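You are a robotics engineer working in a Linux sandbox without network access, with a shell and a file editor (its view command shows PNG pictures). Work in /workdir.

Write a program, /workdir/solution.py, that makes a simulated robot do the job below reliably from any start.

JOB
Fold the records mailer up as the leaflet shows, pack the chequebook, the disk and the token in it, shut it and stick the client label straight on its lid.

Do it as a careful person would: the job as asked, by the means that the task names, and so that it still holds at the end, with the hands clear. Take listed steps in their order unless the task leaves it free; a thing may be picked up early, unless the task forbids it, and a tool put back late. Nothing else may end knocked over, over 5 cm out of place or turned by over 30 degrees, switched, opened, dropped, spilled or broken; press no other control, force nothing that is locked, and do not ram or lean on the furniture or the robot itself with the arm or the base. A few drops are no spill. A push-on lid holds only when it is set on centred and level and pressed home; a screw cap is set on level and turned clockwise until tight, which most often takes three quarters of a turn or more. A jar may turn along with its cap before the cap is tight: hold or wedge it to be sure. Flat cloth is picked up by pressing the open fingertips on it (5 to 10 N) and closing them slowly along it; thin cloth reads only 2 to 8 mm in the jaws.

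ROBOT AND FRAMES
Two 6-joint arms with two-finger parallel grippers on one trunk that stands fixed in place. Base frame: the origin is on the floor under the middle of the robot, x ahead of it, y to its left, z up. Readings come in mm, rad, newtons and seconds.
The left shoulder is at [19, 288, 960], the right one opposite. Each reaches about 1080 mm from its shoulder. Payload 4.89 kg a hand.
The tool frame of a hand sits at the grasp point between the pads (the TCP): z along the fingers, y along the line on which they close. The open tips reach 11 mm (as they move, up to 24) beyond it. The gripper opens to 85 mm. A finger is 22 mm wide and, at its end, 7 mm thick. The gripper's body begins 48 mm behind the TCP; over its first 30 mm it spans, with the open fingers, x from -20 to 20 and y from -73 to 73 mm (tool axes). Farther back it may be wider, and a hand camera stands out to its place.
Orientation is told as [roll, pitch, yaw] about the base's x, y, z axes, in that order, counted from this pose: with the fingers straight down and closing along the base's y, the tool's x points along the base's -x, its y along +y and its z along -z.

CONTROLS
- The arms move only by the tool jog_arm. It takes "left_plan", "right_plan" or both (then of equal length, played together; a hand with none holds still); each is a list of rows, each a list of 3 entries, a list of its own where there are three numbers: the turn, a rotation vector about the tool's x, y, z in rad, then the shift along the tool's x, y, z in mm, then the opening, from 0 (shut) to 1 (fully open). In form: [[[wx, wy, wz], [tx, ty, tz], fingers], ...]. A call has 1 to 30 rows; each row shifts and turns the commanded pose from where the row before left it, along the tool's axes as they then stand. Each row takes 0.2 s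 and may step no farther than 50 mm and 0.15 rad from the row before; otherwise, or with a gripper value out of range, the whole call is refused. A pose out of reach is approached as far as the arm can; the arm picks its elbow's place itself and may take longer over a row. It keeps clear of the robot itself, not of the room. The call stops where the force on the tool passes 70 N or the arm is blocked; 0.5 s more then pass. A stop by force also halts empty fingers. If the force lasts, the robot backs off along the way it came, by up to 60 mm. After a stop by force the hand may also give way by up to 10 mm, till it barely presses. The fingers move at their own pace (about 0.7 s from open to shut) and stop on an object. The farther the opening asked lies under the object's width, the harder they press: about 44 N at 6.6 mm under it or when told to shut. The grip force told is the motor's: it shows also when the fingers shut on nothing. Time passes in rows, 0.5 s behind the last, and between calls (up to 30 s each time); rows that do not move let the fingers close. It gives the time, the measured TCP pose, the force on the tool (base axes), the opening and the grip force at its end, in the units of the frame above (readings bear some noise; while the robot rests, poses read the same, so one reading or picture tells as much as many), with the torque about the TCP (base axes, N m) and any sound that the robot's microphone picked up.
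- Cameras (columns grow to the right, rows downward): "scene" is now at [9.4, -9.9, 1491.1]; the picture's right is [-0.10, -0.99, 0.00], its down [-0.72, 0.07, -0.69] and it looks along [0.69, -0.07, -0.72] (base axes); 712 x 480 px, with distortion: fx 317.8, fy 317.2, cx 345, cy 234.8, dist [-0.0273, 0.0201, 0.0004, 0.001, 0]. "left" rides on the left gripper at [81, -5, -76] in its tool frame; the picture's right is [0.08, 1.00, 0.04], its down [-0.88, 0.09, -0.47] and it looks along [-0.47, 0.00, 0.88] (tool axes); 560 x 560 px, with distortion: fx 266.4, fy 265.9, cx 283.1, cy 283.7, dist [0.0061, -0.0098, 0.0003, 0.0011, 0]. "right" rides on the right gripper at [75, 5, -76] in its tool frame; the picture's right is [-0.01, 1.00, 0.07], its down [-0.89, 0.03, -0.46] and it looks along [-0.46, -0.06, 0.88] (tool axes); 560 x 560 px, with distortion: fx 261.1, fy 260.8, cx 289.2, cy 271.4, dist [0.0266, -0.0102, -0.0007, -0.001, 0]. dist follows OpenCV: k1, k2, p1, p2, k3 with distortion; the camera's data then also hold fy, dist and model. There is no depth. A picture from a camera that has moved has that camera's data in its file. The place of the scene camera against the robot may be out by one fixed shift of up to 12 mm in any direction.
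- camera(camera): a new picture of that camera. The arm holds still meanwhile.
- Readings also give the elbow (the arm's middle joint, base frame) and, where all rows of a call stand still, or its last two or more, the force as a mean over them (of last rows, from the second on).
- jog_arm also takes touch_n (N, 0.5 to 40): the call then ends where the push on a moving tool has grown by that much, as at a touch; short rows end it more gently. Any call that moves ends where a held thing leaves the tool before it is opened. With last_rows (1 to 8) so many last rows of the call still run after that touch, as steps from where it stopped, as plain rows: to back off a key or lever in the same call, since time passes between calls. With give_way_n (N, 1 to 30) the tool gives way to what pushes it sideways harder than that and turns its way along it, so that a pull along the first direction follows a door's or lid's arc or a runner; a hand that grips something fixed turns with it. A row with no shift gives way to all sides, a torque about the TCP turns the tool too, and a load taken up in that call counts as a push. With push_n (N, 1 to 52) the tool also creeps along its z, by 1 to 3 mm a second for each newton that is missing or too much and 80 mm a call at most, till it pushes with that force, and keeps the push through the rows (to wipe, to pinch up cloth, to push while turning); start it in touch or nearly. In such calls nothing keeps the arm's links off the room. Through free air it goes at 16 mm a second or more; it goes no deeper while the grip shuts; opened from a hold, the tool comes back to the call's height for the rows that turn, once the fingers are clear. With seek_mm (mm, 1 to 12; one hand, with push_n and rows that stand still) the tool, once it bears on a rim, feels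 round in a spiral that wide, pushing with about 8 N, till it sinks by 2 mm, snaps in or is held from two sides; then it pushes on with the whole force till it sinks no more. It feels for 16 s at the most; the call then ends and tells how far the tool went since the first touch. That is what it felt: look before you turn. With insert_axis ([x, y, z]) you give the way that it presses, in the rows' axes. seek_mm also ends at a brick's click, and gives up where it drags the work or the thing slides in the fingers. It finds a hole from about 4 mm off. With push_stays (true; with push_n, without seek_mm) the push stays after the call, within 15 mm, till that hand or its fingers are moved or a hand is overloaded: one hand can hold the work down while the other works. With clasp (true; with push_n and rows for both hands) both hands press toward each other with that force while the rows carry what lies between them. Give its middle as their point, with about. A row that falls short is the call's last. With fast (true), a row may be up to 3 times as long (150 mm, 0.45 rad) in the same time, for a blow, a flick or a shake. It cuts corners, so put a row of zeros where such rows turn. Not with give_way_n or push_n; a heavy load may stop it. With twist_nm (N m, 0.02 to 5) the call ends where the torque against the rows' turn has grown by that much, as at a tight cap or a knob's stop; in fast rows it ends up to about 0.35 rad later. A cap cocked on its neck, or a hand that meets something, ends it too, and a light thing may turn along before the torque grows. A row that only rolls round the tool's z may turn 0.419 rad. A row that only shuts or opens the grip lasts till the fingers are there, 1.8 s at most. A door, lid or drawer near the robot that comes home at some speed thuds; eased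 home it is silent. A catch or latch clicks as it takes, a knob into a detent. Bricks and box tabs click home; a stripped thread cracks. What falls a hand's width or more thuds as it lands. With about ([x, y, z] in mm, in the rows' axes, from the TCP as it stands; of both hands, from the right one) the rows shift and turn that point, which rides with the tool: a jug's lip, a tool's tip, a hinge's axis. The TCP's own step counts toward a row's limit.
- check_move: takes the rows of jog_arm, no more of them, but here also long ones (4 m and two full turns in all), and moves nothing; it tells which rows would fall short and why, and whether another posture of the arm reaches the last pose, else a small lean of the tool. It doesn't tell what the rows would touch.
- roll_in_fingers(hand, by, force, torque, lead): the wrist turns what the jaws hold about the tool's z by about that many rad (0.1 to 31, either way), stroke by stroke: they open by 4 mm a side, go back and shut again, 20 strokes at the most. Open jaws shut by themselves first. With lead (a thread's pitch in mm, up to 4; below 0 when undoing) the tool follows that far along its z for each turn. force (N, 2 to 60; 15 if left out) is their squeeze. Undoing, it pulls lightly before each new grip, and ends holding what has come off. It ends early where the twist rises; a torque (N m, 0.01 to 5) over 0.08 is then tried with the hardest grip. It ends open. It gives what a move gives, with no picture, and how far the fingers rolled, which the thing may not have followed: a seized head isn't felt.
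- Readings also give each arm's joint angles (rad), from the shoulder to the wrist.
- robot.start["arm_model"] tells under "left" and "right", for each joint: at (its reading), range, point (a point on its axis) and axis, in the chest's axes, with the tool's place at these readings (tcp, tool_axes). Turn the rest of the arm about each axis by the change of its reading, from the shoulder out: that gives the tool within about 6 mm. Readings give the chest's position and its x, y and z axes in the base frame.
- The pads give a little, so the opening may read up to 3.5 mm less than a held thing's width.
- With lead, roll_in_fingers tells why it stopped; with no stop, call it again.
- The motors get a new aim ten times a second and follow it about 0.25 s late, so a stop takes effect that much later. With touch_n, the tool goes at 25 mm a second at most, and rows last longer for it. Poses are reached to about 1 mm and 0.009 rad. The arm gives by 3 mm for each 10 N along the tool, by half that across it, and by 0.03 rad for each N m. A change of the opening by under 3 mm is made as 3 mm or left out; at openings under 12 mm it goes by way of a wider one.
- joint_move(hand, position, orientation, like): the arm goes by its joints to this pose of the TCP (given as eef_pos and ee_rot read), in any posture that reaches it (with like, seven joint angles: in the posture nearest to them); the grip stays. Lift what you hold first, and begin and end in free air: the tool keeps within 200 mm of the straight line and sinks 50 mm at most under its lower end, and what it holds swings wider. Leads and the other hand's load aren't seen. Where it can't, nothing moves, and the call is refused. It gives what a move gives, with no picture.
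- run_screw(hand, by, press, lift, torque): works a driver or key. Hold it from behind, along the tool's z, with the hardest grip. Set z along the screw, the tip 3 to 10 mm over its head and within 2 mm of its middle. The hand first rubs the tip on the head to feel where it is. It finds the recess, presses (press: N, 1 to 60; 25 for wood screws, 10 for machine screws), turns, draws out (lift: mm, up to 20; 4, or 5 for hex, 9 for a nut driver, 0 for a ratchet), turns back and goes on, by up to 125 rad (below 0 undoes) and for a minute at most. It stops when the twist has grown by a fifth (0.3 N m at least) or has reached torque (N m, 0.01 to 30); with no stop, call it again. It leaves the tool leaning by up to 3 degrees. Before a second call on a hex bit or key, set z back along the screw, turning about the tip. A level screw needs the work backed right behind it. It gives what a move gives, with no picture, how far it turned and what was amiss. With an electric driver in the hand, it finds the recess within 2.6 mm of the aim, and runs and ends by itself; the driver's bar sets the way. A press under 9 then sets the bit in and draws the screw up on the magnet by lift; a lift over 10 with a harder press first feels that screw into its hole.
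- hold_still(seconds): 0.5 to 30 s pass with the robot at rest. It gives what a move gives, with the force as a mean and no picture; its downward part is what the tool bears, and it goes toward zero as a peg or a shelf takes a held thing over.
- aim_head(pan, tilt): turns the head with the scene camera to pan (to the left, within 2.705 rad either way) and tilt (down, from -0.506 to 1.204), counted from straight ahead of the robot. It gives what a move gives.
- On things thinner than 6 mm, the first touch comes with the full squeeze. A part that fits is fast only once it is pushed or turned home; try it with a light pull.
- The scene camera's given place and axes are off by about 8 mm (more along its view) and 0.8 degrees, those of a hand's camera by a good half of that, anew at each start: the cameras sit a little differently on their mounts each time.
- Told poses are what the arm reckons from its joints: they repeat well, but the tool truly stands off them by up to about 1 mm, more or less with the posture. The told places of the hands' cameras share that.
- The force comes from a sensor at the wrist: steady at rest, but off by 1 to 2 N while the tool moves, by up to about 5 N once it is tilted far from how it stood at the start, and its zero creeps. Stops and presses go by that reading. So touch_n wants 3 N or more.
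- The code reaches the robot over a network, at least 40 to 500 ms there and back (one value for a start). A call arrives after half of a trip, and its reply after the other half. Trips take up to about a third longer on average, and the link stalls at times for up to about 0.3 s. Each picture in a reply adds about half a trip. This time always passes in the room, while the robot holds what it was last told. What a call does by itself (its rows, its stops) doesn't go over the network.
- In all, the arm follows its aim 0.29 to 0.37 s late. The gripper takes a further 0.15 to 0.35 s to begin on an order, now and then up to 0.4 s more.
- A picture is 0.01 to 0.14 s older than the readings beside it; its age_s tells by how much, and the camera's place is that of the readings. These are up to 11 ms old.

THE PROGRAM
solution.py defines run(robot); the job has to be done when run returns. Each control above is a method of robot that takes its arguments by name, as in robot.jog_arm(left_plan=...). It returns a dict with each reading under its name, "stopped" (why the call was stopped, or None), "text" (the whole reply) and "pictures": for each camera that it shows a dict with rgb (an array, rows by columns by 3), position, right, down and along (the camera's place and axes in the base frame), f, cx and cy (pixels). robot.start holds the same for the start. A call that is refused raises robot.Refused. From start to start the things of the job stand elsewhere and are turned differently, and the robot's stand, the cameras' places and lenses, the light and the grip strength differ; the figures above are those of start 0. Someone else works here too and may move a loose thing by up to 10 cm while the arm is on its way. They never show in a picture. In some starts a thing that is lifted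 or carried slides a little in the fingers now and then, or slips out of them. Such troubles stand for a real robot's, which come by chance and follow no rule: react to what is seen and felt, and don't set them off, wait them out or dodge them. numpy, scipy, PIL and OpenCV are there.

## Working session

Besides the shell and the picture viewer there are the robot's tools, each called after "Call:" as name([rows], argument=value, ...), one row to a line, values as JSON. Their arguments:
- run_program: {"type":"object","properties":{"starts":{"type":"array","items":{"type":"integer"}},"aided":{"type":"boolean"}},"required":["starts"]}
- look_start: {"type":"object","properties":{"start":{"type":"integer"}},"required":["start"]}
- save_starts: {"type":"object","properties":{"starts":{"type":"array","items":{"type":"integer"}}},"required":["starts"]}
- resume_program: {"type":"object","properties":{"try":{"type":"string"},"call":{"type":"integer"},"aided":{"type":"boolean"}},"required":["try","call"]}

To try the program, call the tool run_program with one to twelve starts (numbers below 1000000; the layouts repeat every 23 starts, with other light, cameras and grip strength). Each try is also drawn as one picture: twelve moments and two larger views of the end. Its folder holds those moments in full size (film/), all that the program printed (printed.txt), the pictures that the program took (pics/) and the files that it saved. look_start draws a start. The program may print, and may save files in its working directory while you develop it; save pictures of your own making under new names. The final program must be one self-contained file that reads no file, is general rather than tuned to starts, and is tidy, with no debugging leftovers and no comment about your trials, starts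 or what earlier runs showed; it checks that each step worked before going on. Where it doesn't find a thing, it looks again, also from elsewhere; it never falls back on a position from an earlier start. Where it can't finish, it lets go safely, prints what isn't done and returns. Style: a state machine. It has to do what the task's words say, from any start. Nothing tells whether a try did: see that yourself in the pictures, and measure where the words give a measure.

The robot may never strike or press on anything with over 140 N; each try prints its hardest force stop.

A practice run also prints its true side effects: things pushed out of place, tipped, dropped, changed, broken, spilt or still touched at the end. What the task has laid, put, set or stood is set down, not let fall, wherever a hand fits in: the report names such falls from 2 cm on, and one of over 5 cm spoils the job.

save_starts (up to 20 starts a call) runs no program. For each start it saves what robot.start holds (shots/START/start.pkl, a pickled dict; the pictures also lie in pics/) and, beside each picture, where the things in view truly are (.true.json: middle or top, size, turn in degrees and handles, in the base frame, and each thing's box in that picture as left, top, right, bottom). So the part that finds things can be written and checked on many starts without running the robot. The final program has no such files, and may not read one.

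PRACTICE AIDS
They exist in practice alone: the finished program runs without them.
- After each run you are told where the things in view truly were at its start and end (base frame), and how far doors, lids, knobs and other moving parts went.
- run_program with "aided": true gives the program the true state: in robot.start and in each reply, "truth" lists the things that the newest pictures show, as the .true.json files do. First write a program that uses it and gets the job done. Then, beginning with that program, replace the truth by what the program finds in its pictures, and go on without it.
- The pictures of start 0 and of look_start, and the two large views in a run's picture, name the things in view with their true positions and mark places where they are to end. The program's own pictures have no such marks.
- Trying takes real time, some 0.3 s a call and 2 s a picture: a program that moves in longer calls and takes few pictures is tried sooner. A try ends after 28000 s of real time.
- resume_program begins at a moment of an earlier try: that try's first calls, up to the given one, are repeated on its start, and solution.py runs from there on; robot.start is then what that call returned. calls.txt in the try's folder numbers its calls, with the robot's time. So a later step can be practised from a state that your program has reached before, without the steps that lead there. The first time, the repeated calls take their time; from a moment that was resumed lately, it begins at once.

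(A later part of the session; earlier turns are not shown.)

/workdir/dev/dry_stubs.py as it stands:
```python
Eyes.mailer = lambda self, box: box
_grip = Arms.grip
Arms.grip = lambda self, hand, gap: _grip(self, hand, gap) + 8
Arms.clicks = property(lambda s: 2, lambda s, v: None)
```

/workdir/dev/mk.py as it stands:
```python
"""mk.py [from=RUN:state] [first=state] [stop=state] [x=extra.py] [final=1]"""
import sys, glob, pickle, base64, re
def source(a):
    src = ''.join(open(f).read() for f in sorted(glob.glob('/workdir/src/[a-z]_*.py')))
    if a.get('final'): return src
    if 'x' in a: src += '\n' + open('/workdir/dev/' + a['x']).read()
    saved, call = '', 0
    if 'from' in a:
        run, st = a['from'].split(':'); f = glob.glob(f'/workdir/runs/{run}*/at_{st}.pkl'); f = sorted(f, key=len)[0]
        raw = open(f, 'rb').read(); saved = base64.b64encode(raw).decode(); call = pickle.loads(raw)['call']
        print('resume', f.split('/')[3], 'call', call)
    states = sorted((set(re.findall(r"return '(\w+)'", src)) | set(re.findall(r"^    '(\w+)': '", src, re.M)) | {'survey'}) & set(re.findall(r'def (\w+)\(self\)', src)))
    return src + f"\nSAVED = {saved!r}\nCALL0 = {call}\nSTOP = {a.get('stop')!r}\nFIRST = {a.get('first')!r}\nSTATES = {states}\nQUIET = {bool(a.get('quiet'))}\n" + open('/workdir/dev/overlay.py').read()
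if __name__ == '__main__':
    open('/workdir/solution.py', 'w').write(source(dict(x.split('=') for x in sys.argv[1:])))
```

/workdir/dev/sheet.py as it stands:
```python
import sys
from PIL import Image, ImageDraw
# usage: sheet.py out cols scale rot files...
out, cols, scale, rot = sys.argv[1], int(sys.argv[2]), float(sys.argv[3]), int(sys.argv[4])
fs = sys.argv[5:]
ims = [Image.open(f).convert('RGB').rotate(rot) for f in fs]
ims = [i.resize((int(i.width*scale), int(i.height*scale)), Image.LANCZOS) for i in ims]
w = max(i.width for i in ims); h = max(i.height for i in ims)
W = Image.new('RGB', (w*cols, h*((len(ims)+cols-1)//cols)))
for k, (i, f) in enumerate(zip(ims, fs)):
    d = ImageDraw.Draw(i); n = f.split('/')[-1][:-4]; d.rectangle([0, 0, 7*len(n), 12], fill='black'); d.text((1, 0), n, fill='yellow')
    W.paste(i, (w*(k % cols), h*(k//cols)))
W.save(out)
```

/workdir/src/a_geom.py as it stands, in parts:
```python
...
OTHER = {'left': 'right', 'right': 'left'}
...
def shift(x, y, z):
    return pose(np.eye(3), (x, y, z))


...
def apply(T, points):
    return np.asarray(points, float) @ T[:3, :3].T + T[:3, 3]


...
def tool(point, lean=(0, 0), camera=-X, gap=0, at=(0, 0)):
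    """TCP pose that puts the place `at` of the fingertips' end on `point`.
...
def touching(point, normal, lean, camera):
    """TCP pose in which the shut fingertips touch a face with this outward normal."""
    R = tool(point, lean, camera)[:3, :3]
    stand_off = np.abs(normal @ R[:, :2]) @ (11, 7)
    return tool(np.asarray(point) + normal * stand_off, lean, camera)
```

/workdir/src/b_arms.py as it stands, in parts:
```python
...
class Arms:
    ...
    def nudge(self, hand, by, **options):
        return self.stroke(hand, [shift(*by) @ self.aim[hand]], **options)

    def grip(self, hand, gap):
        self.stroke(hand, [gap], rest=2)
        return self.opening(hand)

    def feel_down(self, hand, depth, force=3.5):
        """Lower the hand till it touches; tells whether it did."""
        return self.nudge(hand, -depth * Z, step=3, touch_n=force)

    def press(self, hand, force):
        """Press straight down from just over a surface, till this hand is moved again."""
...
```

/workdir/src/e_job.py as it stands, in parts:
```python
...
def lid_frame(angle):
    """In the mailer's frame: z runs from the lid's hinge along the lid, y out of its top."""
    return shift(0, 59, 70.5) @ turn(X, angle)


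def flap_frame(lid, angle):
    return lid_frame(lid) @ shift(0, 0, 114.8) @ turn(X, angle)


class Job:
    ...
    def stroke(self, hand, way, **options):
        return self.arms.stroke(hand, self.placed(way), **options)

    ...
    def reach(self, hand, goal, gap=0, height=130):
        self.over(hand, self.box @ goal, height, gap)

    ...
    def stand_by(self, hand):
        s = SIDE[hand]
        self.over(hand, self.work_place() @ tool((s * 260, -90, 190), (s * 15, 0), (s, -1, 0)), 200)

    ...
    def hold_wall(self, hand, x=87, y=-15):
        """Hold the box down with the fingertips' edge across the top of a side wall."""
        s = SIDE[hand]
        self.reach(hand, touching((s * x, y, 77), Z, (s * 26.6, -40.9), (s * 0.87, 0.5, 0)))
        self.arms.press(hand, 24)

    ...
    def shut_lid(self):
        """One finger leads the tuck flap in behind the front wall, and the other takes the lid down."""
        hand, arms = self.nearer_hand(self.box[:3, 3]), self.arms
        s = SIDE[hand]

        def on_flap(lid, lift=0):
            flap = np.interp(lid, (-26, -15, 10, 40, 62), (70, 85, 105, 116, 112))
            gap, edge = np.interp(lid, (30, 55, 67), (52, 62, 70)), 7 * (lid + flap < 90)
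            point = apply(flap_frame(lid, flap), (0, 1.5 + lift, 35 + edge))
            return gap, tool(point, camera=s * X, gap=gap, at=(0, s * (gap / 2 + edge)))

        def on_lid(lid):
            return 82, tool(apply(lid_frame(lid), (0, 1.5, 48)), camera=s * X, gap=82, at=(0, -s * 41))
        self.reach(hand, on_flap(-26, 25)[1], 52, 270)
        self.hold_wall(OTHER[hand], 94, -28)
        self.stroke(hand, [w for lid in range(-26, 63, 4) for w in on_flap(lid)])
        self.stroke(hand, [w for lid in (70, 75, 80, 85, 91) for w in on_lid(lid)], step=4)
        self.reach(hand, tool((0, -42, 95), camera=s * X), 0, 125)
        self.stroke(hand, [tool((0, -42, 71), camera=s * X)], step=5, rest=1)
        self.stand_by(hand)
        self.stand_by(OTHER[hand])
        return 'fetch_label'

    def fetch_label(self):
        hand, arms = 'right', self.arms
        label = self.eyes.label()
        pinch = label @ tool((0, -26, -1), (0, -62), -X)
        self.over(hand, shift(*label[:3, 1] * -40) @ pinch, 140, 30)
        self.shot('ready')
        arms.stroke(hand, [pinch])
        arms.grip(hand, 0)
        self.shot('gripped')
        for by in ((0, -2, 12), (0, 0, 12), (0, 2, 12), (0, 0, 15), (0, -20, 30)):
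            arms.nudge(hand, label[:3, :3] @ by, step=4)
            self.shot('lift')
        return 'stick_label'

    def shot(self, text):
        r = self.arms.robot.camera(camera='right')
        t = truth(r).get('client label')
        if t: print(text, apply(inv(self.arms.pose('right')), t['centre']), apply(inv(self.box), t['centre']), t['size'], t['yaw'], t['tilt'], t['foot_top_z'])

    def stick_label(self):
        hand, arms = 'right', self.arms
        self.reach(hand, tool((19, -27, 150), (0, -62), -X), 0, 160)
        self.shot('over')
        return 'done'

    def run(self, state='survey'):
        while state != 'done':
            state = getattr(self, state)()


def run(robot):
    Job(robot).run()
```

```bash
cd /workdir && head -c -2900 runs/043_start0/printed.txt | cut -c1-160; ls runs/043_start0/pics | grep png | tr '\n' ' '
```

```text
== pack call 171 t=416
172 stand_cle:3 L -94,-28,83 F2,-1,0 g0.0 M(0,1,0 y0 t0) F=90 B=91 Lid=-26 Tk=67 LW=85 RW=85 LFe=90 LBe=90 LO=90 LT=91 LI=88 
173 stand_cle:3 L -436,-101,291 F0,-1,0 g0.0 RBe=90 RO=90 RT=80 RI=100 
174 pick:3 R -199,-220,45 F0,0,0 g70.8 
175 pick:7 R -199,-220,4 F0,0,1 g70.8 
176 p
261_scene.png 263_right.png 266_right.png 268_right.png 270_right.png 272_right.png 274_right.png 276_right.png 278_right.png 
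```

```bash
cd /workdir && python - <<'E'
from PIL import Image
ims=[Image.open(f'runs/043_start0/pics/{n}_right.png').rotate(-90).crop((130,170,400,390)).resize((405,330),Image.LANCZOS) for n in (263,266,268,270,272,276)]
W=Image.new('RGB',(1215,660))
for k,i in enumerate(ims): W.paste(i,(405*(k%3),330*(k//3)))
W.save('tmp/a.png')
E
grep -E '^(17[6-9]|18[0-3]|weight|empty)' runs/043_start0/printed.txt
```

```text
176 pick:8 R -199,-220,0 F0,0,1 g52.8 
177 pack:6 R 0,4,13 F0,0,0 g52.8 
weight [ 0.4  0.5 -0.2]
178 set_down:1 R 0,4,7 F-1,1,1 g52.8 right hand): the force on the tool changed
179 set_down:3 R 0,4,9 F0,1,1 g61.9 
180 pack:9 R 0,4,102 F0,0,0 g61.9 
empty [ 0.  -0.2  0.2]
181 pick:3 R -92,-289,43 F0,0,0 g68.0 
182 pick:7 R -92,-288,4 F0,1,1 g68.0 
183 pick:8 R -92,-289,-0 F0,0,0 g50.4 
weight [ 0.  -0.3  0.3]
empty [-0.1 -0.2  0.2]
weight [-0.1  0.1 -0.2]
empty [0.  0.3 0.2]
```

View /workdir/tmp/a.png

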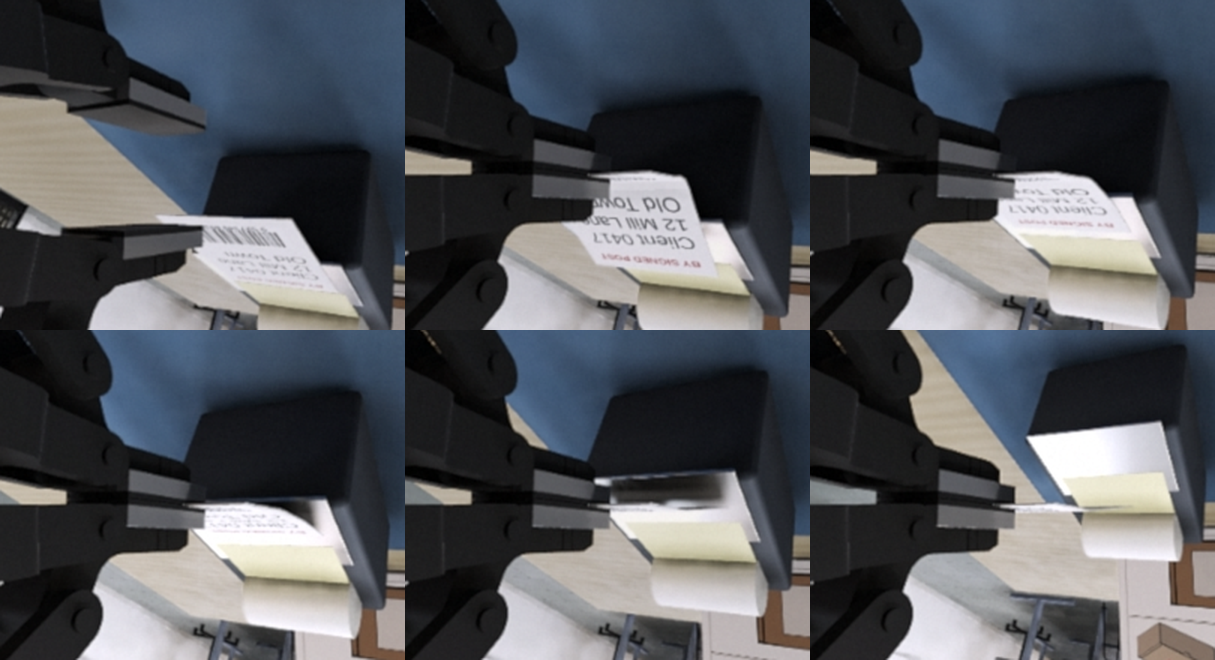

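```bash
cd /workdir && python - <<'E'
s=open('src/e_job.py').read()
i=s.index("        def on_flap(lid, lift=0):"); j=s.index("        self.reach(hand, tool((0, -42, 95)")
s=s[:i]+'''        def astride(lid, lift=0):
            flap = np.interp(lid, (-26, -15, 10, 40, 58, 72), (70, 85, 105, 116, 116, 104))
            edge = 7 * (lid + flap < 90)
            on_flap = apply(flap_frame(lid, flap), (0, 1.5 + lift, 31 + edge))
            _, dy, dz = apply(lid_frame(lid), (0, 1.5, 54)) - on_flap
            lean, gap = max(0, np.degrees(np.arctan2(dz, dy))), max(52, np.hypot(dy, max(0, dz)))
            return gap, tool(on_flap, (0, -lean), s * X, gap, (0, s * (gap / 2 + edge)))

        def on_lid(lid):
            return 85, tool(apply(lid_frame(lid), (0, 1.5, 54)), (0, np.interp(lid, (72, 91), (-10, 3))), s * X, 85, (0, -s * 42.5))
        self.reach(hand, astride(-26, 25)[1], 52, 270)
        self.hold_wall(OTHER[hand], 94, -28)
        self.stroke(hand, [w for lid in range(-26, 61, 2) for w in astride(lid)])
        self.stroke(hand, [w for lid in range(62, 73, 2) for w in astride(lid)])
        self.stroke(hand, [w for lid in range(73, 82, 2) for w in on_lid(lid)], step=4)
        self.stroke(hand, [w for lid in range(83, 92, 2) for w in on_lid(lid)], step=4)
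'''+s[j:]
i=s.index("        self.shot('ready')"); j=s.index("        return 'stick_label'")
s=s[:i]+'''        arms.stroke(hand, [pinch])
        arms.grip(hand, 0)
        arms.nudge(hand, 60 * Z, step=4)
'''+s[j:]
i=s.index("    def stick_label(self):"); j=s.index("    def run(self, state")
s=s[:i]+'''    def stick_label(self):
        arms = self.arms

        def holding(height):
            return tool((19, 40 - np.sqrt(65.5 ** 2 - height ** 2), 72 + height), (0, -62), -X)
        self.reach('right', shift(0, 0, 25) @ holding(36), 0, 170)
        self.shot('over')
        for hs in ((36, 30), (24, 18), (12, 6)):
            self.stroke('right', [holding(h) for h in hs], step=4)
            self.shot('down')
        self.reach('left', touching((19, 22, 80), Z, (-35, 0), -X))
        arms.press('left', 8)
        self.shot('pressed')
        self.stroke('right', [14, tool((19, -25, 78), (0, -62), -X, 14, (0, -7))], rest=2)
        self.shot('open')
        arms.nudge('right', self.box[:3, 1] * -30, step=3)
        self.shot('out')
        for y in (-28, -10):
            self.reach('right', touching((19, y, 82), Z, (30, 0), X), 0, 100)
            arms.feel_down('right', 20, 8)
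            self.shot('dab')
        self.stand_by('left')
        self.reach('right', tool((0, 30, 200), (0, 0), -Y), 85)
        self.shot('end')
        self.stand_by('right')
        return 'done'

'''+s[j:]
open('src/e_job.py','w').write(s)
E
python dev/dry.py | grep  "label\|TROUB\|shut"; python dev/mk.py from=043:shut_lid
```

```text
22 TROUBLE ik; 7 TROUBLE ik; 
near stick_label:18 21 starts; worst 147@0 147@1 147@2
near stick_label:19 21 starts; worst 147@0 147@1 147@2
near stand_by:2<stick_label:21 21 starts; worst 148@0 148@1 148@2
limit3 right stick_label:18 2 starts; worst 0.11@21 0.18@4
stretch right fetch_label:4 1 starts; worst 0.2@7
IKFAIL right fetch_label:4 2 starts; worst -100@7 -94@22
resume 043_start0 call 194
```

Call:
resume_program(try="043_start0", call=194, aided=true)

```text
start 0: the program ran to its end; ended at 569 s after 47 calls; force stops 0; side effects: none; picture: runs/044_start0/film.png
truly, at the start (base frame, mm): records mailer middle [799.0, -316.0, 738.0], turned -46.0 degrees; chequebook middle [737.0, -42.0, 744.0], turned 91.0 degrees; records mailer inside top [802.0, -313.0, 740.0], turned -46.0 degrees; disk middle [522.0, -40.0, 743.0], turned 8.0 degrees; token middle [807.0, 28.0, 745.0], turned 142.0 degrees; client label middle [1080.0, -372.0, 807.0], turned -40.0 degrees; records mailer left front ear middle [654.0, -298.0, 738.0], turned to -0.0 degrees (shut 90.0, open 0.0); records mailer front wall middle [733.0, -380.0, 738.0], turned to 0.0 degrees (shut 90.0, open 0.0); records mailer left wall top middle [686.0, -198.0, 738.0], turned to -0.0 degrees (shut 90.0, open 0.0); records mailer left outer wall middle [712.0, -225.0, 738.0], turned to -0.0 degrees (shut 90.0, open 0.0); records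 mailer left inner wall middle [660.0, -172.0, 738.0], turned to -0.0 degrees (shut 90.0, open 0.0); records mailer right front ear middle [813.0, -461.0, 738.0], turned to -0.0 degrees (shut 90.0, open 0.0)
truly, at the end (base frame, mm): records mailer middle [653.0, -111.0, 738.0], turned -86.0 degrees; client label middle [655.0, -131.0, 807.0], turned -87.0 degrees; records mailer right wall top middle [658.0, -199.0, 808.0], turned to 79.6 degrees (shut 90.0, open 0.0); records mailer left wall top middle [647.0, -24.0, 807.0], turned to 94.3 degrees (shut 90.0, open 0.0); records mailer right outer wall middle [659.0, -202.0, 773.0], turned to 89.7 degrees (shut 90.0, open 0.0); records mailer left outer wall middle [647.0, -20.0, 773.0], turned to 89.6 degrees (shut 90.0, open 0.0); records mailer right inner wall middle [658.0, -195.0, 775.0], turned to 99.7 degrees (shut 90.0, open 0.0); records mailer right lid wing middle [659.0, -191.0, 779.0], turned to 89.2 degrees (shut 90.0, open 0.0); records mailer left lid wing middle [649.0, -31.0, 779.0], turned to 88.7 degrees (shut 90.0, open 0.0); records mailer left inner wall middle [647.0, -27.0, 773.0], turned to 85.5 degrees (shut 90.0, open 0.0); records mailer right back ear middle [691.0, -196.0, 771.0], turned to 89.5 degrees (shut 90.0, open 0.0); records mailer lid middle [653.0, -111.0, 805.0], turned to 91.5 degrees (shut 90.0, open 0.0); records mailer front wall middle [593.0, -115.0, 773.0], turned to 89.4 degrees (shut 90.0, open 0.0); records mailer tuck flap middle [597.0, -115.0, 772.0], turned to 88.1 degrees (shut 90.0, open 0.0); records mailer back wall middle [711.0, -107.0, 773.0], turned to 90.8 degrees (shut 90.0, open 0.0); blue desk pad middle [865.0, -248.0, 735.0], turned -40.0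 degrees
truly, parts that move: records mailer left front ear turns from 90 (shut) to 0 (open) degrees: -0 at the start, -0 to 90 on the way, 89.5 at the end; records mailer front wall turns from 90 (shut) to 0 (open) degrees: 0 at the start, 0 to 89.5 on the way, 89.4 at the end; records mailer left wall top turns from 90 (shut) to 0 (open) degrees: -0 at the start, -0 to 94.9 on the way, 94.3 at the end; records mailer left outer wall turns from 90 (shut) to 0 (open) degrees: -0 at the start, -0 to 90.3 on the way, 89.6 at the end; records mailer left inner wall turns from 90 (shut) to 0 (open) degrees: -0 at the start, -0 to 88.3 on the way, 85.5 at the end; records mailer right front ear turns from 90 (shut) to 0 (open) degrees: -0 at the start, -0 to 89.5 on the way, 89.5 at the end; records mailer left back ear turns from 90 (shut) to 0 (open) degrees: 89.7 at the start, 89.5 to 90 on the way, 89.5 at the end; records mailer tuck flap turns from 90 (shut) to 0 (open) degrees: 67.4 at the start, 67.4 to 116.6 on the way, 88.1 at the end
,100 F1,-2,5 g59.2 Lid=58 Tk=117 LW=89 RW=88 LT=95 LI=86 
201 shut_lid:18 R -1,-23,84 F1,-3,6 g64.0 Lid=70 Tk=107 
202 shut_lid:19 R -1,-35,78 F1,2,3 g85.2 M(0,0,0 y0 t0) Lid=79 Tk=99 
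203 shut_lid:20 R -1,-36,73 F1,1,4 g85.2 Lid=91 Tk=89 
204 shut_lid:21 R -0,-43,94 F0,0,0 g0.0 
205 shut_lid:22 R 0,-43,70 F0,0,1 g0.0 
206 stand_by:2 R 263,-79,190 F0,0,0 g0.0 
207 stand_by:2 R 263,-81,191 F-1,0,0 g0.0 
208 stand_by:2 L -94,-29,82 F2,-1,-1 g0.0 
209 stand_by:2 L -257,-90,191 F1,-1,0 g0.0 RO=90 
== fetch_label call 209 t=512
211 fetch_lab:4 R 337,361,68 F2,-3,1 g30.0 
212 fetch_lab:4 R 337,361,70 F2,-3,0 g30.0 
213 fetch_lab:5 R 309,389,70 F1,-4,1 g30.0 
214 fetch_lab:6 R 309,389,70 F2,-3,0 g0.4 
215 fetch_lab:7 R 309,389,130 F2,-3,0 g0.4 
== stick_label call 215 t=525
216 stick_lab:5 R 20,-15,133 F4,-3,2 g0.4 
over [-0.1 -3.5 51.5] [ 19.6   7.7 117.2] [60.0, 80.0, 0.0] -87.0 33 [832.0, 876.0]
218 stick_lab:8 R 20,-18,101 F4,-3,2 g0.4 
down [ 0.1  1.5 52.5] [19.6  7.7 89.2] [60.0, 80.0, 0.0] -86.0 26 [808.0, 844.0]
220 stick_lab:8 R 20,-24,90 F3,-3,2 g0.4 
down [-0.2  7.  51.4] [20.3  3.6 83.2] [60.0, 80.0, 0.0] -87.0 15 [808.0, 832.0]
222 stick_lab:8 R 20,-26,78 F4,-2,2 g0.4 
down [-0.5 11.7 49.6] [20.2  2.6 76.2] [60.0, 80.0, 0.0] -87.0 5 [807.0, 820.0]
224 stick_lab:10 L 19,22,87 F3,-1,-1 g0.0 M(0,-1,0 y0 t0) 
225 stick_lab:11 L 19,23,78 F2,-2,7 g0.0 
pressed [ 0.5 11.5 48.9] [19.2  1.7 76.2] [60.0, 80.0, 0.0] -87.0 1 [806.0, 820.0]
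227 stick_lab:13 R 19,-21,84 F3,-3,1 g13.9 M(0,0,0 y0 t0) 
open [-1.1  4.9 48.6] [20.2  2.6 77.2] [60.0, 80.0, 0.0] -87.0 1 [806.0, 821.0]
229 stick_lab:15 R 19,-52,84 F4,-3,1 g13.9 
out [-1.4 13.7 76.5] [20.1  0.6 71.2] [60.0, 80.0, 0.0] -87.0 1 [805.0, 810.0]
231 stick_lab:18 R 19,-27,88 F0,-1,0 g0.0 
232 stick_lab:19 R 19,-28,75 F0,0,1 g0.0 right hand): the force on the tool changed
dab [  2.9 -28.1  26.6] [20.1  0.6 71.2] [60.0, 80.0, 0.0] -87.0 2 [805.0, 811.0]
234 stick_lab:18 R 19,-10,87 F0,-1,-1 g0.0 
235 stick_lab:19 R 19,-9,76 F0,0,1 g0.0 right hand): the force on the tool changed
dab [  3.3 -10.   27.6] [20.1  0.6 71.2] [60.0, 80.0, 0.0] -87.0 2 [805.0, 811.0]
237 stand_by:2 L 18,22,95 F3,0,-2 g0.0 
238 stand_by:2 L -257,-90,192 F2,0,-1 g0.0 
239 stick_lab:22 R 0,29,213 F0,0,0 g85.2 
end [ 29.6 -19.1 153.6] [20.1  0.6 70.2] [60.0, 80.0, 0.0] -87.0 2 [805.0, 809.0]
241 stand_by:2 R 266,-82,202 F0,0,0 g85.2 RFe=90 
END B=91 Lid=91 Tk=89 LW=89 RW=88 LBe=90 RBe=90 LT=95 LI=86 RT=80 RI=100 F=90 LFe=90 LO=90 RO=90 RFe=90
```

```bash
cd /workdir && ls runs/044_start0/pics | grep png | tr '\n' ' '; python - <<'E'
from PIL import Image
import glob
fs=sorted(glob.glob('runs/044_start0/pics/*right.png'))[-7:]
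fs=fs[:5]+fs[-1:]
ims=[Image.open(f).rotate(90).crop((110,140,450,420)).resize((408,336),Image.LANCZOS) for f in fs]
W=Image.new('RGB',(1224,672))
for k,i in enumerate(ims): W.paste(i,(408*(k%3),336*(k//3)))
W.save('tmp/a.png')
E
```

```text
265_scene.png 272_right.png 274_right.png 276_right.png 278_right.png 282_right.png 284_right.png 286_right.png 289_right.png 292_right.png 296_right.png 
```

View /workdir/tmp/a.png

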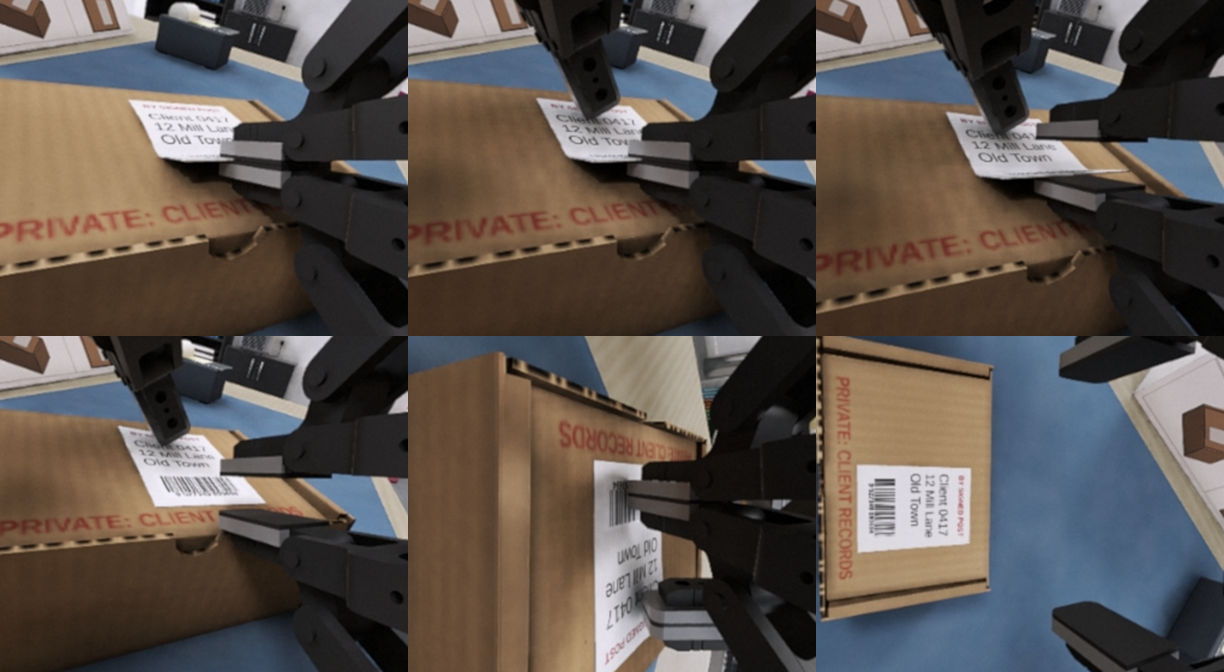

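```bash
cd /workdir && cp -r src tmp/src_044 && cat dev/vis0.py && python - <<'E'
import pickle, numpy as np
r=pickle.load(open('runs/013_start1/rec.pkl','rb'))
print(type(r),len(r))
e=r[0]; print(type(e), e.keys() if hasattr(e,'keys') else [type(x) for x in e])
s=pickle.load(open('shots/3/start.pkl','rb'))
print(s['pictures'].keys(), {k:(v if k!='rgb' else (v.shape,v.dtype)) for k,v in s['pictures']['left'].items()})
print([k for k in s], s['head pan, tilt'])
E
python dev/sheet.py tmp/a.png 3 0.6 0 shots/{1,4,7,9,12,15,17,20,22}/pics/000_scene.png
```

```text
def load_pic(path):
    p = json.load(open(path.replace('.png', '.json')))
    p['rgb'] = cv2.imread(path)[:, :, ::-1].copy()
    return p
def project(pic, P):
    P = np.asarray(P, float)
    R = Rot.from_matrix(np.column_stack([pic['right'], pic['down'], pic['along']])).as_matrix()
    c = (P - pic['position']) @ R
    z = np.maximum(c[..., 2], 1e-3)
    x, y = np.clip(c[..., 0] / z, -1.8, 1.8), np.clip(c[..., 1] / z, -1.8, 1.8)
    k1, k2, p1, p2, k3 = pic['dist']; r2 = x * x + y * y
    k = 1 + r2 * (k1 + r2 * (k2 + r2 * k3))
    return np.stack([pic['f'] * (x * k + 2 * p1 * x * y + p2 * (r2 + 2 * x * x)) + pic['cx'],
                     pic['fy'] * (y * k + p1 * (r2 + 2 * y * y) + 2 * p2 * x * y) + pic['cy']], -1)
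def rectify(pic, M, xr, yr, step):
    X, Y = np.meshgrid(np.arange(xr[0], xr[1], step), np.arange(yr[1], yr[0], -step))
    uv = project(pic, np.stack([X, Y, 0 * X], -1) @ M[:3, :3].T + M[:3, 3]).astype(np.float32)
    return cv2.remap(pic['rgb'], uv[..., 0], uv[..., 1], cv2.INTER_CUBIC)
<class 'list'> 5
<class 'tuple'> [<class 'str'>, <class 'numpy.ndarray'>, <class 'dict'>, <class 'list'>]
dict_keys(['scene', 'right', 'left']) {'position': array([ 508.6,   89. , 1110.6]), 'right': array([-0.0247,  0.9991, -0.0361]), 'down': array([0.8871, 0.0386, 0.4599]), 'along': array([ 0.4608, -0.0208, -0.8872]), 'f': 297.8, 'cx': 280.0, 'cy': 287.2, 'fy': 298.1, 'dist': array([ 0.0159, -0.0167,  0.0023, -0.0009,  0.    ]), 'model': 'radial', 'age_s': 0.04, 'rgb': ((560, 560, 3), dtype('uint8'))}
['stopped', 'text', 'time_s', 'left_eef_pos', 'left_ee_rot', 'left_contact_force', 'left_moment', 'left_finger_gap', 'left_gripper_force', 'left_joint angles', 'left_elbow', 'right_eef_pos', 'right_ee_rot', 'right_contact_force', 'right_moment', 'right_finger_gap', 'right_gripper_force', 'right_joint angles', 'right_elbow', 'chest position', 'chest axes', 'head pan, tilt', 'pictures', 'arm_model'] [-0.124, 0.752]
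```

View /workdir/tmp/a.png

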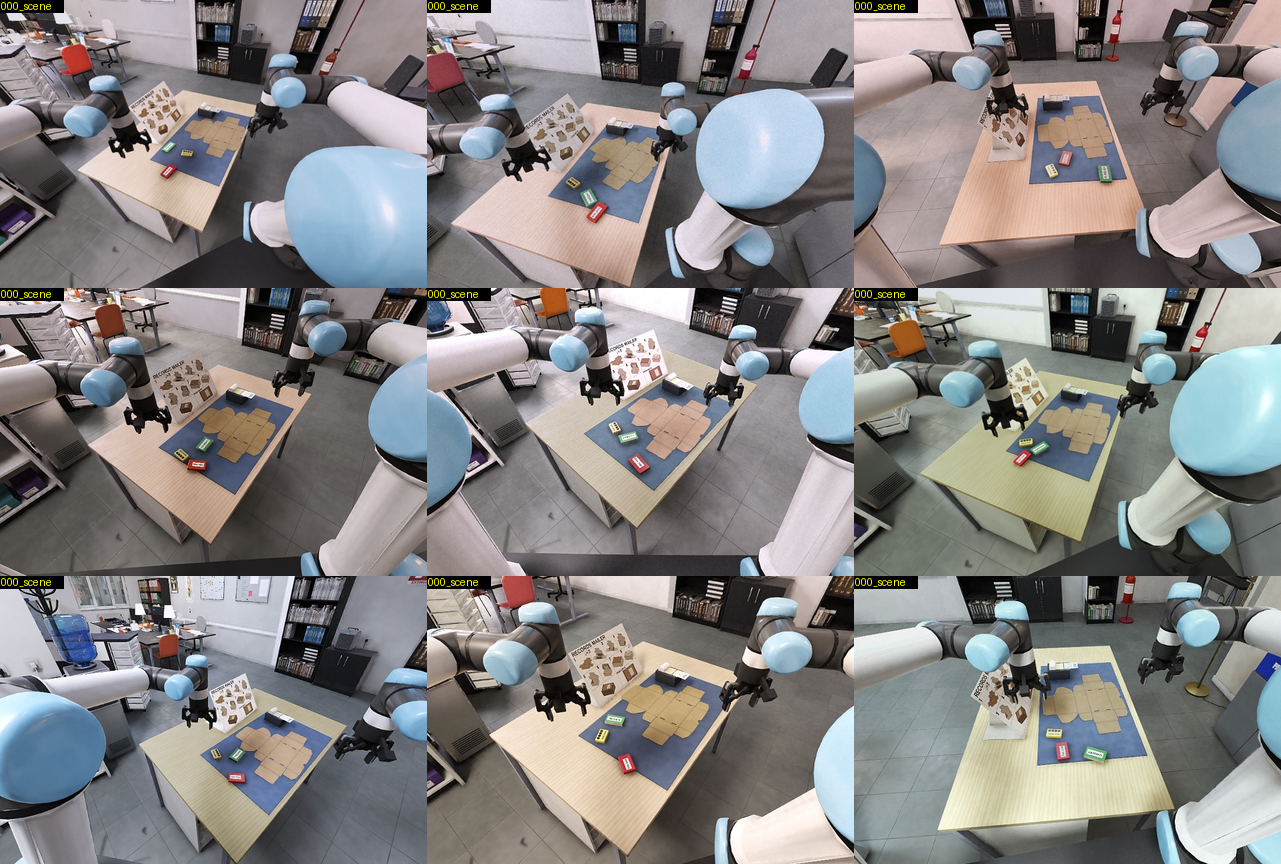

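```bash
cd /workdir; ls; ls src dev runs | head -120; wc -l src/*.py dev/*.py
```

```text
dev
pics
runs
shots
solution.py
src
start0
tmp
dev:
dry.py
dry_stubs.py
e1.py
e10.py
e2.py
e3.py
e4.py
e5.py
e6.py
e7.py
e8.py
e9.py
kin.py
layouts.py
lib0.py
lib1.py
mk.py
overlay.py
sheet.py
vis0.py
x1.py

runs:
002_start0
004_start0
005_start12
006_start12
007_start12
008_start12
009_start12
010_start12
011_start12
012_start12
013_start1
013_start12
013_start22
013_start3
014_start12
015_start12
016_start12
017_start0
018_start0
019_start0
020_start0
021_start0
022_start0
023_start0
024_start0
025_start0
026_start0
027_start0
028_start0
029_start0
030_start0
031_start0
032_start0
033_start0
034_start0
035_start0
036_start0
037_start0
038_start0
039_start0
040_start0
041_start0
042_start0
043_start0
044_start0

src:
a_geom.py
b_arms.py
d_eyes.py
e_job.py
  101 src/a_geom.py
  100 src/b_arms.py
   23 src/d_eyes.py
  462 src/e_job.py
   61 dev/dry.py
    4 dev/dry_stubs.py
   28 dev/e1.py
   17 dev/e10.py
   36 dev/e2.py
   21 dev/e3.py
   17 dev/e4.py
   19 dev/e5.py
   39 dev/e6.py
   25 dev/e7.py
   21 dev/e8.py
   34 dev/e9.py
   28 dev/kin.py
   32 dev/layouts.py
   91 dev/lib0.py
  108 dev/lib1.py
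   15 dev/mk.py
   79 dev/overlay.py
   13 dev/sheet.py
   18 dev/vis0.py
   12 dev/x1.py
 1404 total
```

```bash
cd /workdir; cat src/a_geom.py src/b_arms.py src/d_eyes.py
```

```text
"""Fold the records mailer, pack it, shut it and label it."""
import re

import cv2
import numpy as np
from scipy.optimize import least_squares
from scipy.spatial.transform import Rotation

HANDS = ('left', 'right')
SIDE = {'left': -1, 'right': 1}
OTHER = {'left': 'right', 'right': 'left'}
X, Y, Z = np.eye(3)
inv = np.linalg.inv


class Trouble(Exception):
    """A step has not worked."""


# ---------------------------------------------------------------- geometry (mm, degrees)

def sin(a):
    return np.sin(np.radians(a))


def cos(a):
    return np.cos(np.radians(a))


def unit(v):
    return np.asarray(v, float) / np.linalg.norm(v)


def pose(R, p):
    T = np.eye(4)
    T[:3, :3], T[:3, 3] = R, p
    return T


def shift(x, y, z):
    return pose(np.eye(3), (x, y, z))


def turn(axis, angle, about=(0, 0, 0)):
    R = Rotation.from_rotvec(unit(axis) * np.radians(angle)).as_matrix()
    return pose(R, np.asarray(about) - R @ about)


def level(x, y, z, yaw):
    return shift(x, y, z) @ turn(Z, yaw)


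def yaw_of(T):
    return np.degrees(np.arctan2(T[1, 0], T[0, 0]))


def wrap(a, period=360):
    return (a + period / 2) % period - period / 2


def apply(T, points):
    return np.asarray(points, float) @ T[:3, :3].T + T[:3, 3]


def twist(A, B):
    return Rotation.from_matrix(A[:3, :3].T @ B[:3, :3]).as_rotvec()


def blend(A, B, s):
    R = A[:3, :3] @ Rotation.from_rotvec(twist(A, B) * s).as_matrix()
    return pose(R, A[:3, 3] + s * (B[:3, 3] - A[:3, 3]))


def apart(A, B):
    """Distance in mm and angle in rad between two poses."""
    return np.linalg.norm(A[:3, 3] - B[:3, 3]), np.linalg.norm(twist(A, B))


def tip_reach(gap):
    """How far the fingertips stand beyond the TCP at this opening."""
    return 23.8 - 0.9425 * (56.96 - np.sqrt(57.15 ** 2 - (gap / 2 - 4.93) ** 2))


def tool(point, lean=(0, 0), camera=-X, gap=0, at=(0, 0)):
    """TCP pose that puts the place `at` of the fingertips' end on `point`.

    The wrist leans by `lean` toward +x and +y; the hand's camera faces `camera`.
    """
    z = -unit([*np.tan(np.radians(lean)), 1])
    x = unit(camera - z * (np.asarray(camera) @ z))
    R = np.column_stack([x, np.cross(z, x), z])
    return pose(R, np.asarray(point, float) - R @ (*at, tip_reach(gap)))


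def touching(point, normal, lean, camera):
    """TCP pose in which the shut fingertips touch a face with this outward normal."""
    R = tool(point, lean, camera)[:3, :3]
    stand_off = np.abs(normal @ R[:, :2]) @ (11, 7)
    return tool(np.asarray(point) + normal * stand_off, lean, camera)


# ---------------------------------------------------------------- the arms

ARM_STIFFNESS = 2.5        # N for each mm that a hand is held off its aim


class Arms:
    """Moves the hands through poses given in the base frame."""

    def __init__(self, robot):
        self.robot = robot
        self.reply = robot.start
        self.gap = {h: min(85.0, robot.start[h + '_finger_gap']) for h in HANDS}
        self.aim = {h: self.pose(h) for h in HANDS}
        self.pressing, self.carrying = set(), set()
        self.clicks = 0
        model, chest = robot.start['arm_model'], robot.start['chest position']
        self.base = {h: np.add(model[h]['point'][0], chest)[:2] for h in HANDS}

    def pose(self, hand):
        R = Rotation.from_euler('xyz', self.reply[hand + '_ee_rot']).as_matrix()
        return pose(R @ np.diag([-1.0, 1.0, -1.0]), self.reply[hand + '_eef_pos'])

    def force(self, hand):
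        return np.array(self.reply[hand + '_contact_force'])

    def opening(self, hand):
        return self.reply[hand + '_finger_gap']

    def stroke(self, hand, way, step=20, rad=0.14, rest=0, **options):
        """Go on from the last aim through `way`: poses, and openings for the rows after them."""
        self.pressing.discard(hand)
        rows, last = [], self.aim[hand]
        for goal in way:
            if np.ndim(goal) == 0:
                self.gap[hand] = float(goal)
                continue
            n = max(1, int(np.ceil(max(np.divide(apart(last, goal), (step, rad))))))
            rows += [(blend(last, goal, (i + 1) / n), self.gap[hand]) for i in range(n)]
            last = goal
        rows += [(last, self.gap[hand])] * rest
        while rows:
            plan = []
            for goal, gap in rows[:30]:
                move = inv(self.aim[hand]) @ goal
                plan.append([twist(self.aim[hand], goal).round(6).tolist(), move[:3, 3].round(4).tolist(), gap / 85])
                self.aim[hand] = goal
            self.reply = self.robot.jog_arm(**{hand + '_plan': plan}, **options)
            stop = self.reply['stopped']
            self.clicks += ''.join(re.findall('heard:.*', self.reply['text'])).count('click')
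            self.aim[OTHER[hand]] = self.pose(OTHER[hand])
            if stop or 'push_n' in options:
                self.aim[hand] = self.pose(hand)
            if not stop:
                rows = rows[30:]
            elif 'left the tool' in stop and hand not in self.carrying:
                left_over = [w for goal, gap in rows[int(re.search(r'row (\d+)', stop)[1]) - 1:] for w in (gap, goal)]
                return self.stroke(hand, left_over, 49, 0.149, **options)
            elif 'left the tool' in stop:
                self.carrying.discard(hand)
                raise Trouble(f'the {hand} hand lost what it held')
            elif 'touch_n' in options:
                return True
            else:
                raise Trouble(stop)
        return False

    def travel(self, hand, way, step=45):
        """Move through free air."""
        if hand in self.pressing:
            self.nudge(hand, 22 * Z)
        self.aim[hand] = self.pose(hand)
        self.stroke(hand, way, step)
        if apart(self.aim[hand], self.pose(hand))[0] > 2:
            goal, self.aim[hand] = self.aim[hand], self.pose(hand)
            self.stroke(hand, [goal], step)
        if apart(self.aim[hand], self.pose(hand))[0] > 8:
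            raise Trouble(f'the {hand} hand fell short of its place')

    def nudge(self, hand, by, **options):
        return self.stroke(hand, [shift(*by) @ self.aim[hand]], **options)

    def grip(self, hand, gap):
        self.stroke(hand, [gap], rest=2)
        return self.opening(hand)

    def feel_down(self, hand, depth, force=3.5):
        """Lower the hand till it touches; tells whether it did."""
        return self.nudge(hand, -depth * Z, step=3, touch_n=force)

    def press(self, hand, force):
        """Press straight down from just over a surface, till this hand is moved again."""
        options = dict(push_n=force, insert_axis=(-self.aim[hand][2, :3]).tolist(), push_stays=True)
        unloaded = self.force(hand)
        self.stroke(hand, [], rest=8, **options)
        drag = (self.force(hand) - unloaded) * (1, 1, 0)
        if np.linalg.norm(drag) > 3:
            self.nudge(hand, drag / ARM_STIFFNESS, step=2, rest=3, **options)
        self.pressing.add(hand)


class Eyes:
    def __init__(self, robot, arms):
        self.robot, self.arms = robot, arms
    def get(self, name):
        for c in (None, 'scene', 'right', 'left'):
            r = self.robot.camera(camera=c) if c else self.arms.reply
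            if name in truth(r): return truth(r)[name]
        raise Trouble('not seen ' + name)
    def survey(self):
        L = self.get('client label'); M = flat_truth(self.robot.start)
        return level(*L['centre'][:2], M[2, 3], L['yaw']) @ shift(-246, -43, 0), M
    def item(self, name):
        t = self.get(name)
        return level(*t['centre'][:2], t['centre'][2] - t['size'][2] / 2, t['yaw']), t['size']
    def label(self):
        t = truth(self.robot.start).get('client label') or self.get('client label')
        return level(*t['centre'], t['yaw'])
    def mailer(self, box):
        m = self.get('records mailer')
        if np.linalg.norm(m['centre'][:2] - box[:2, 3]) < 1.2 and abs(m['yaw'] - yaw_of(box)) < 0.8: return box
        return level(*m['centre'][:2], box[2, 3], m['yaw'])
```

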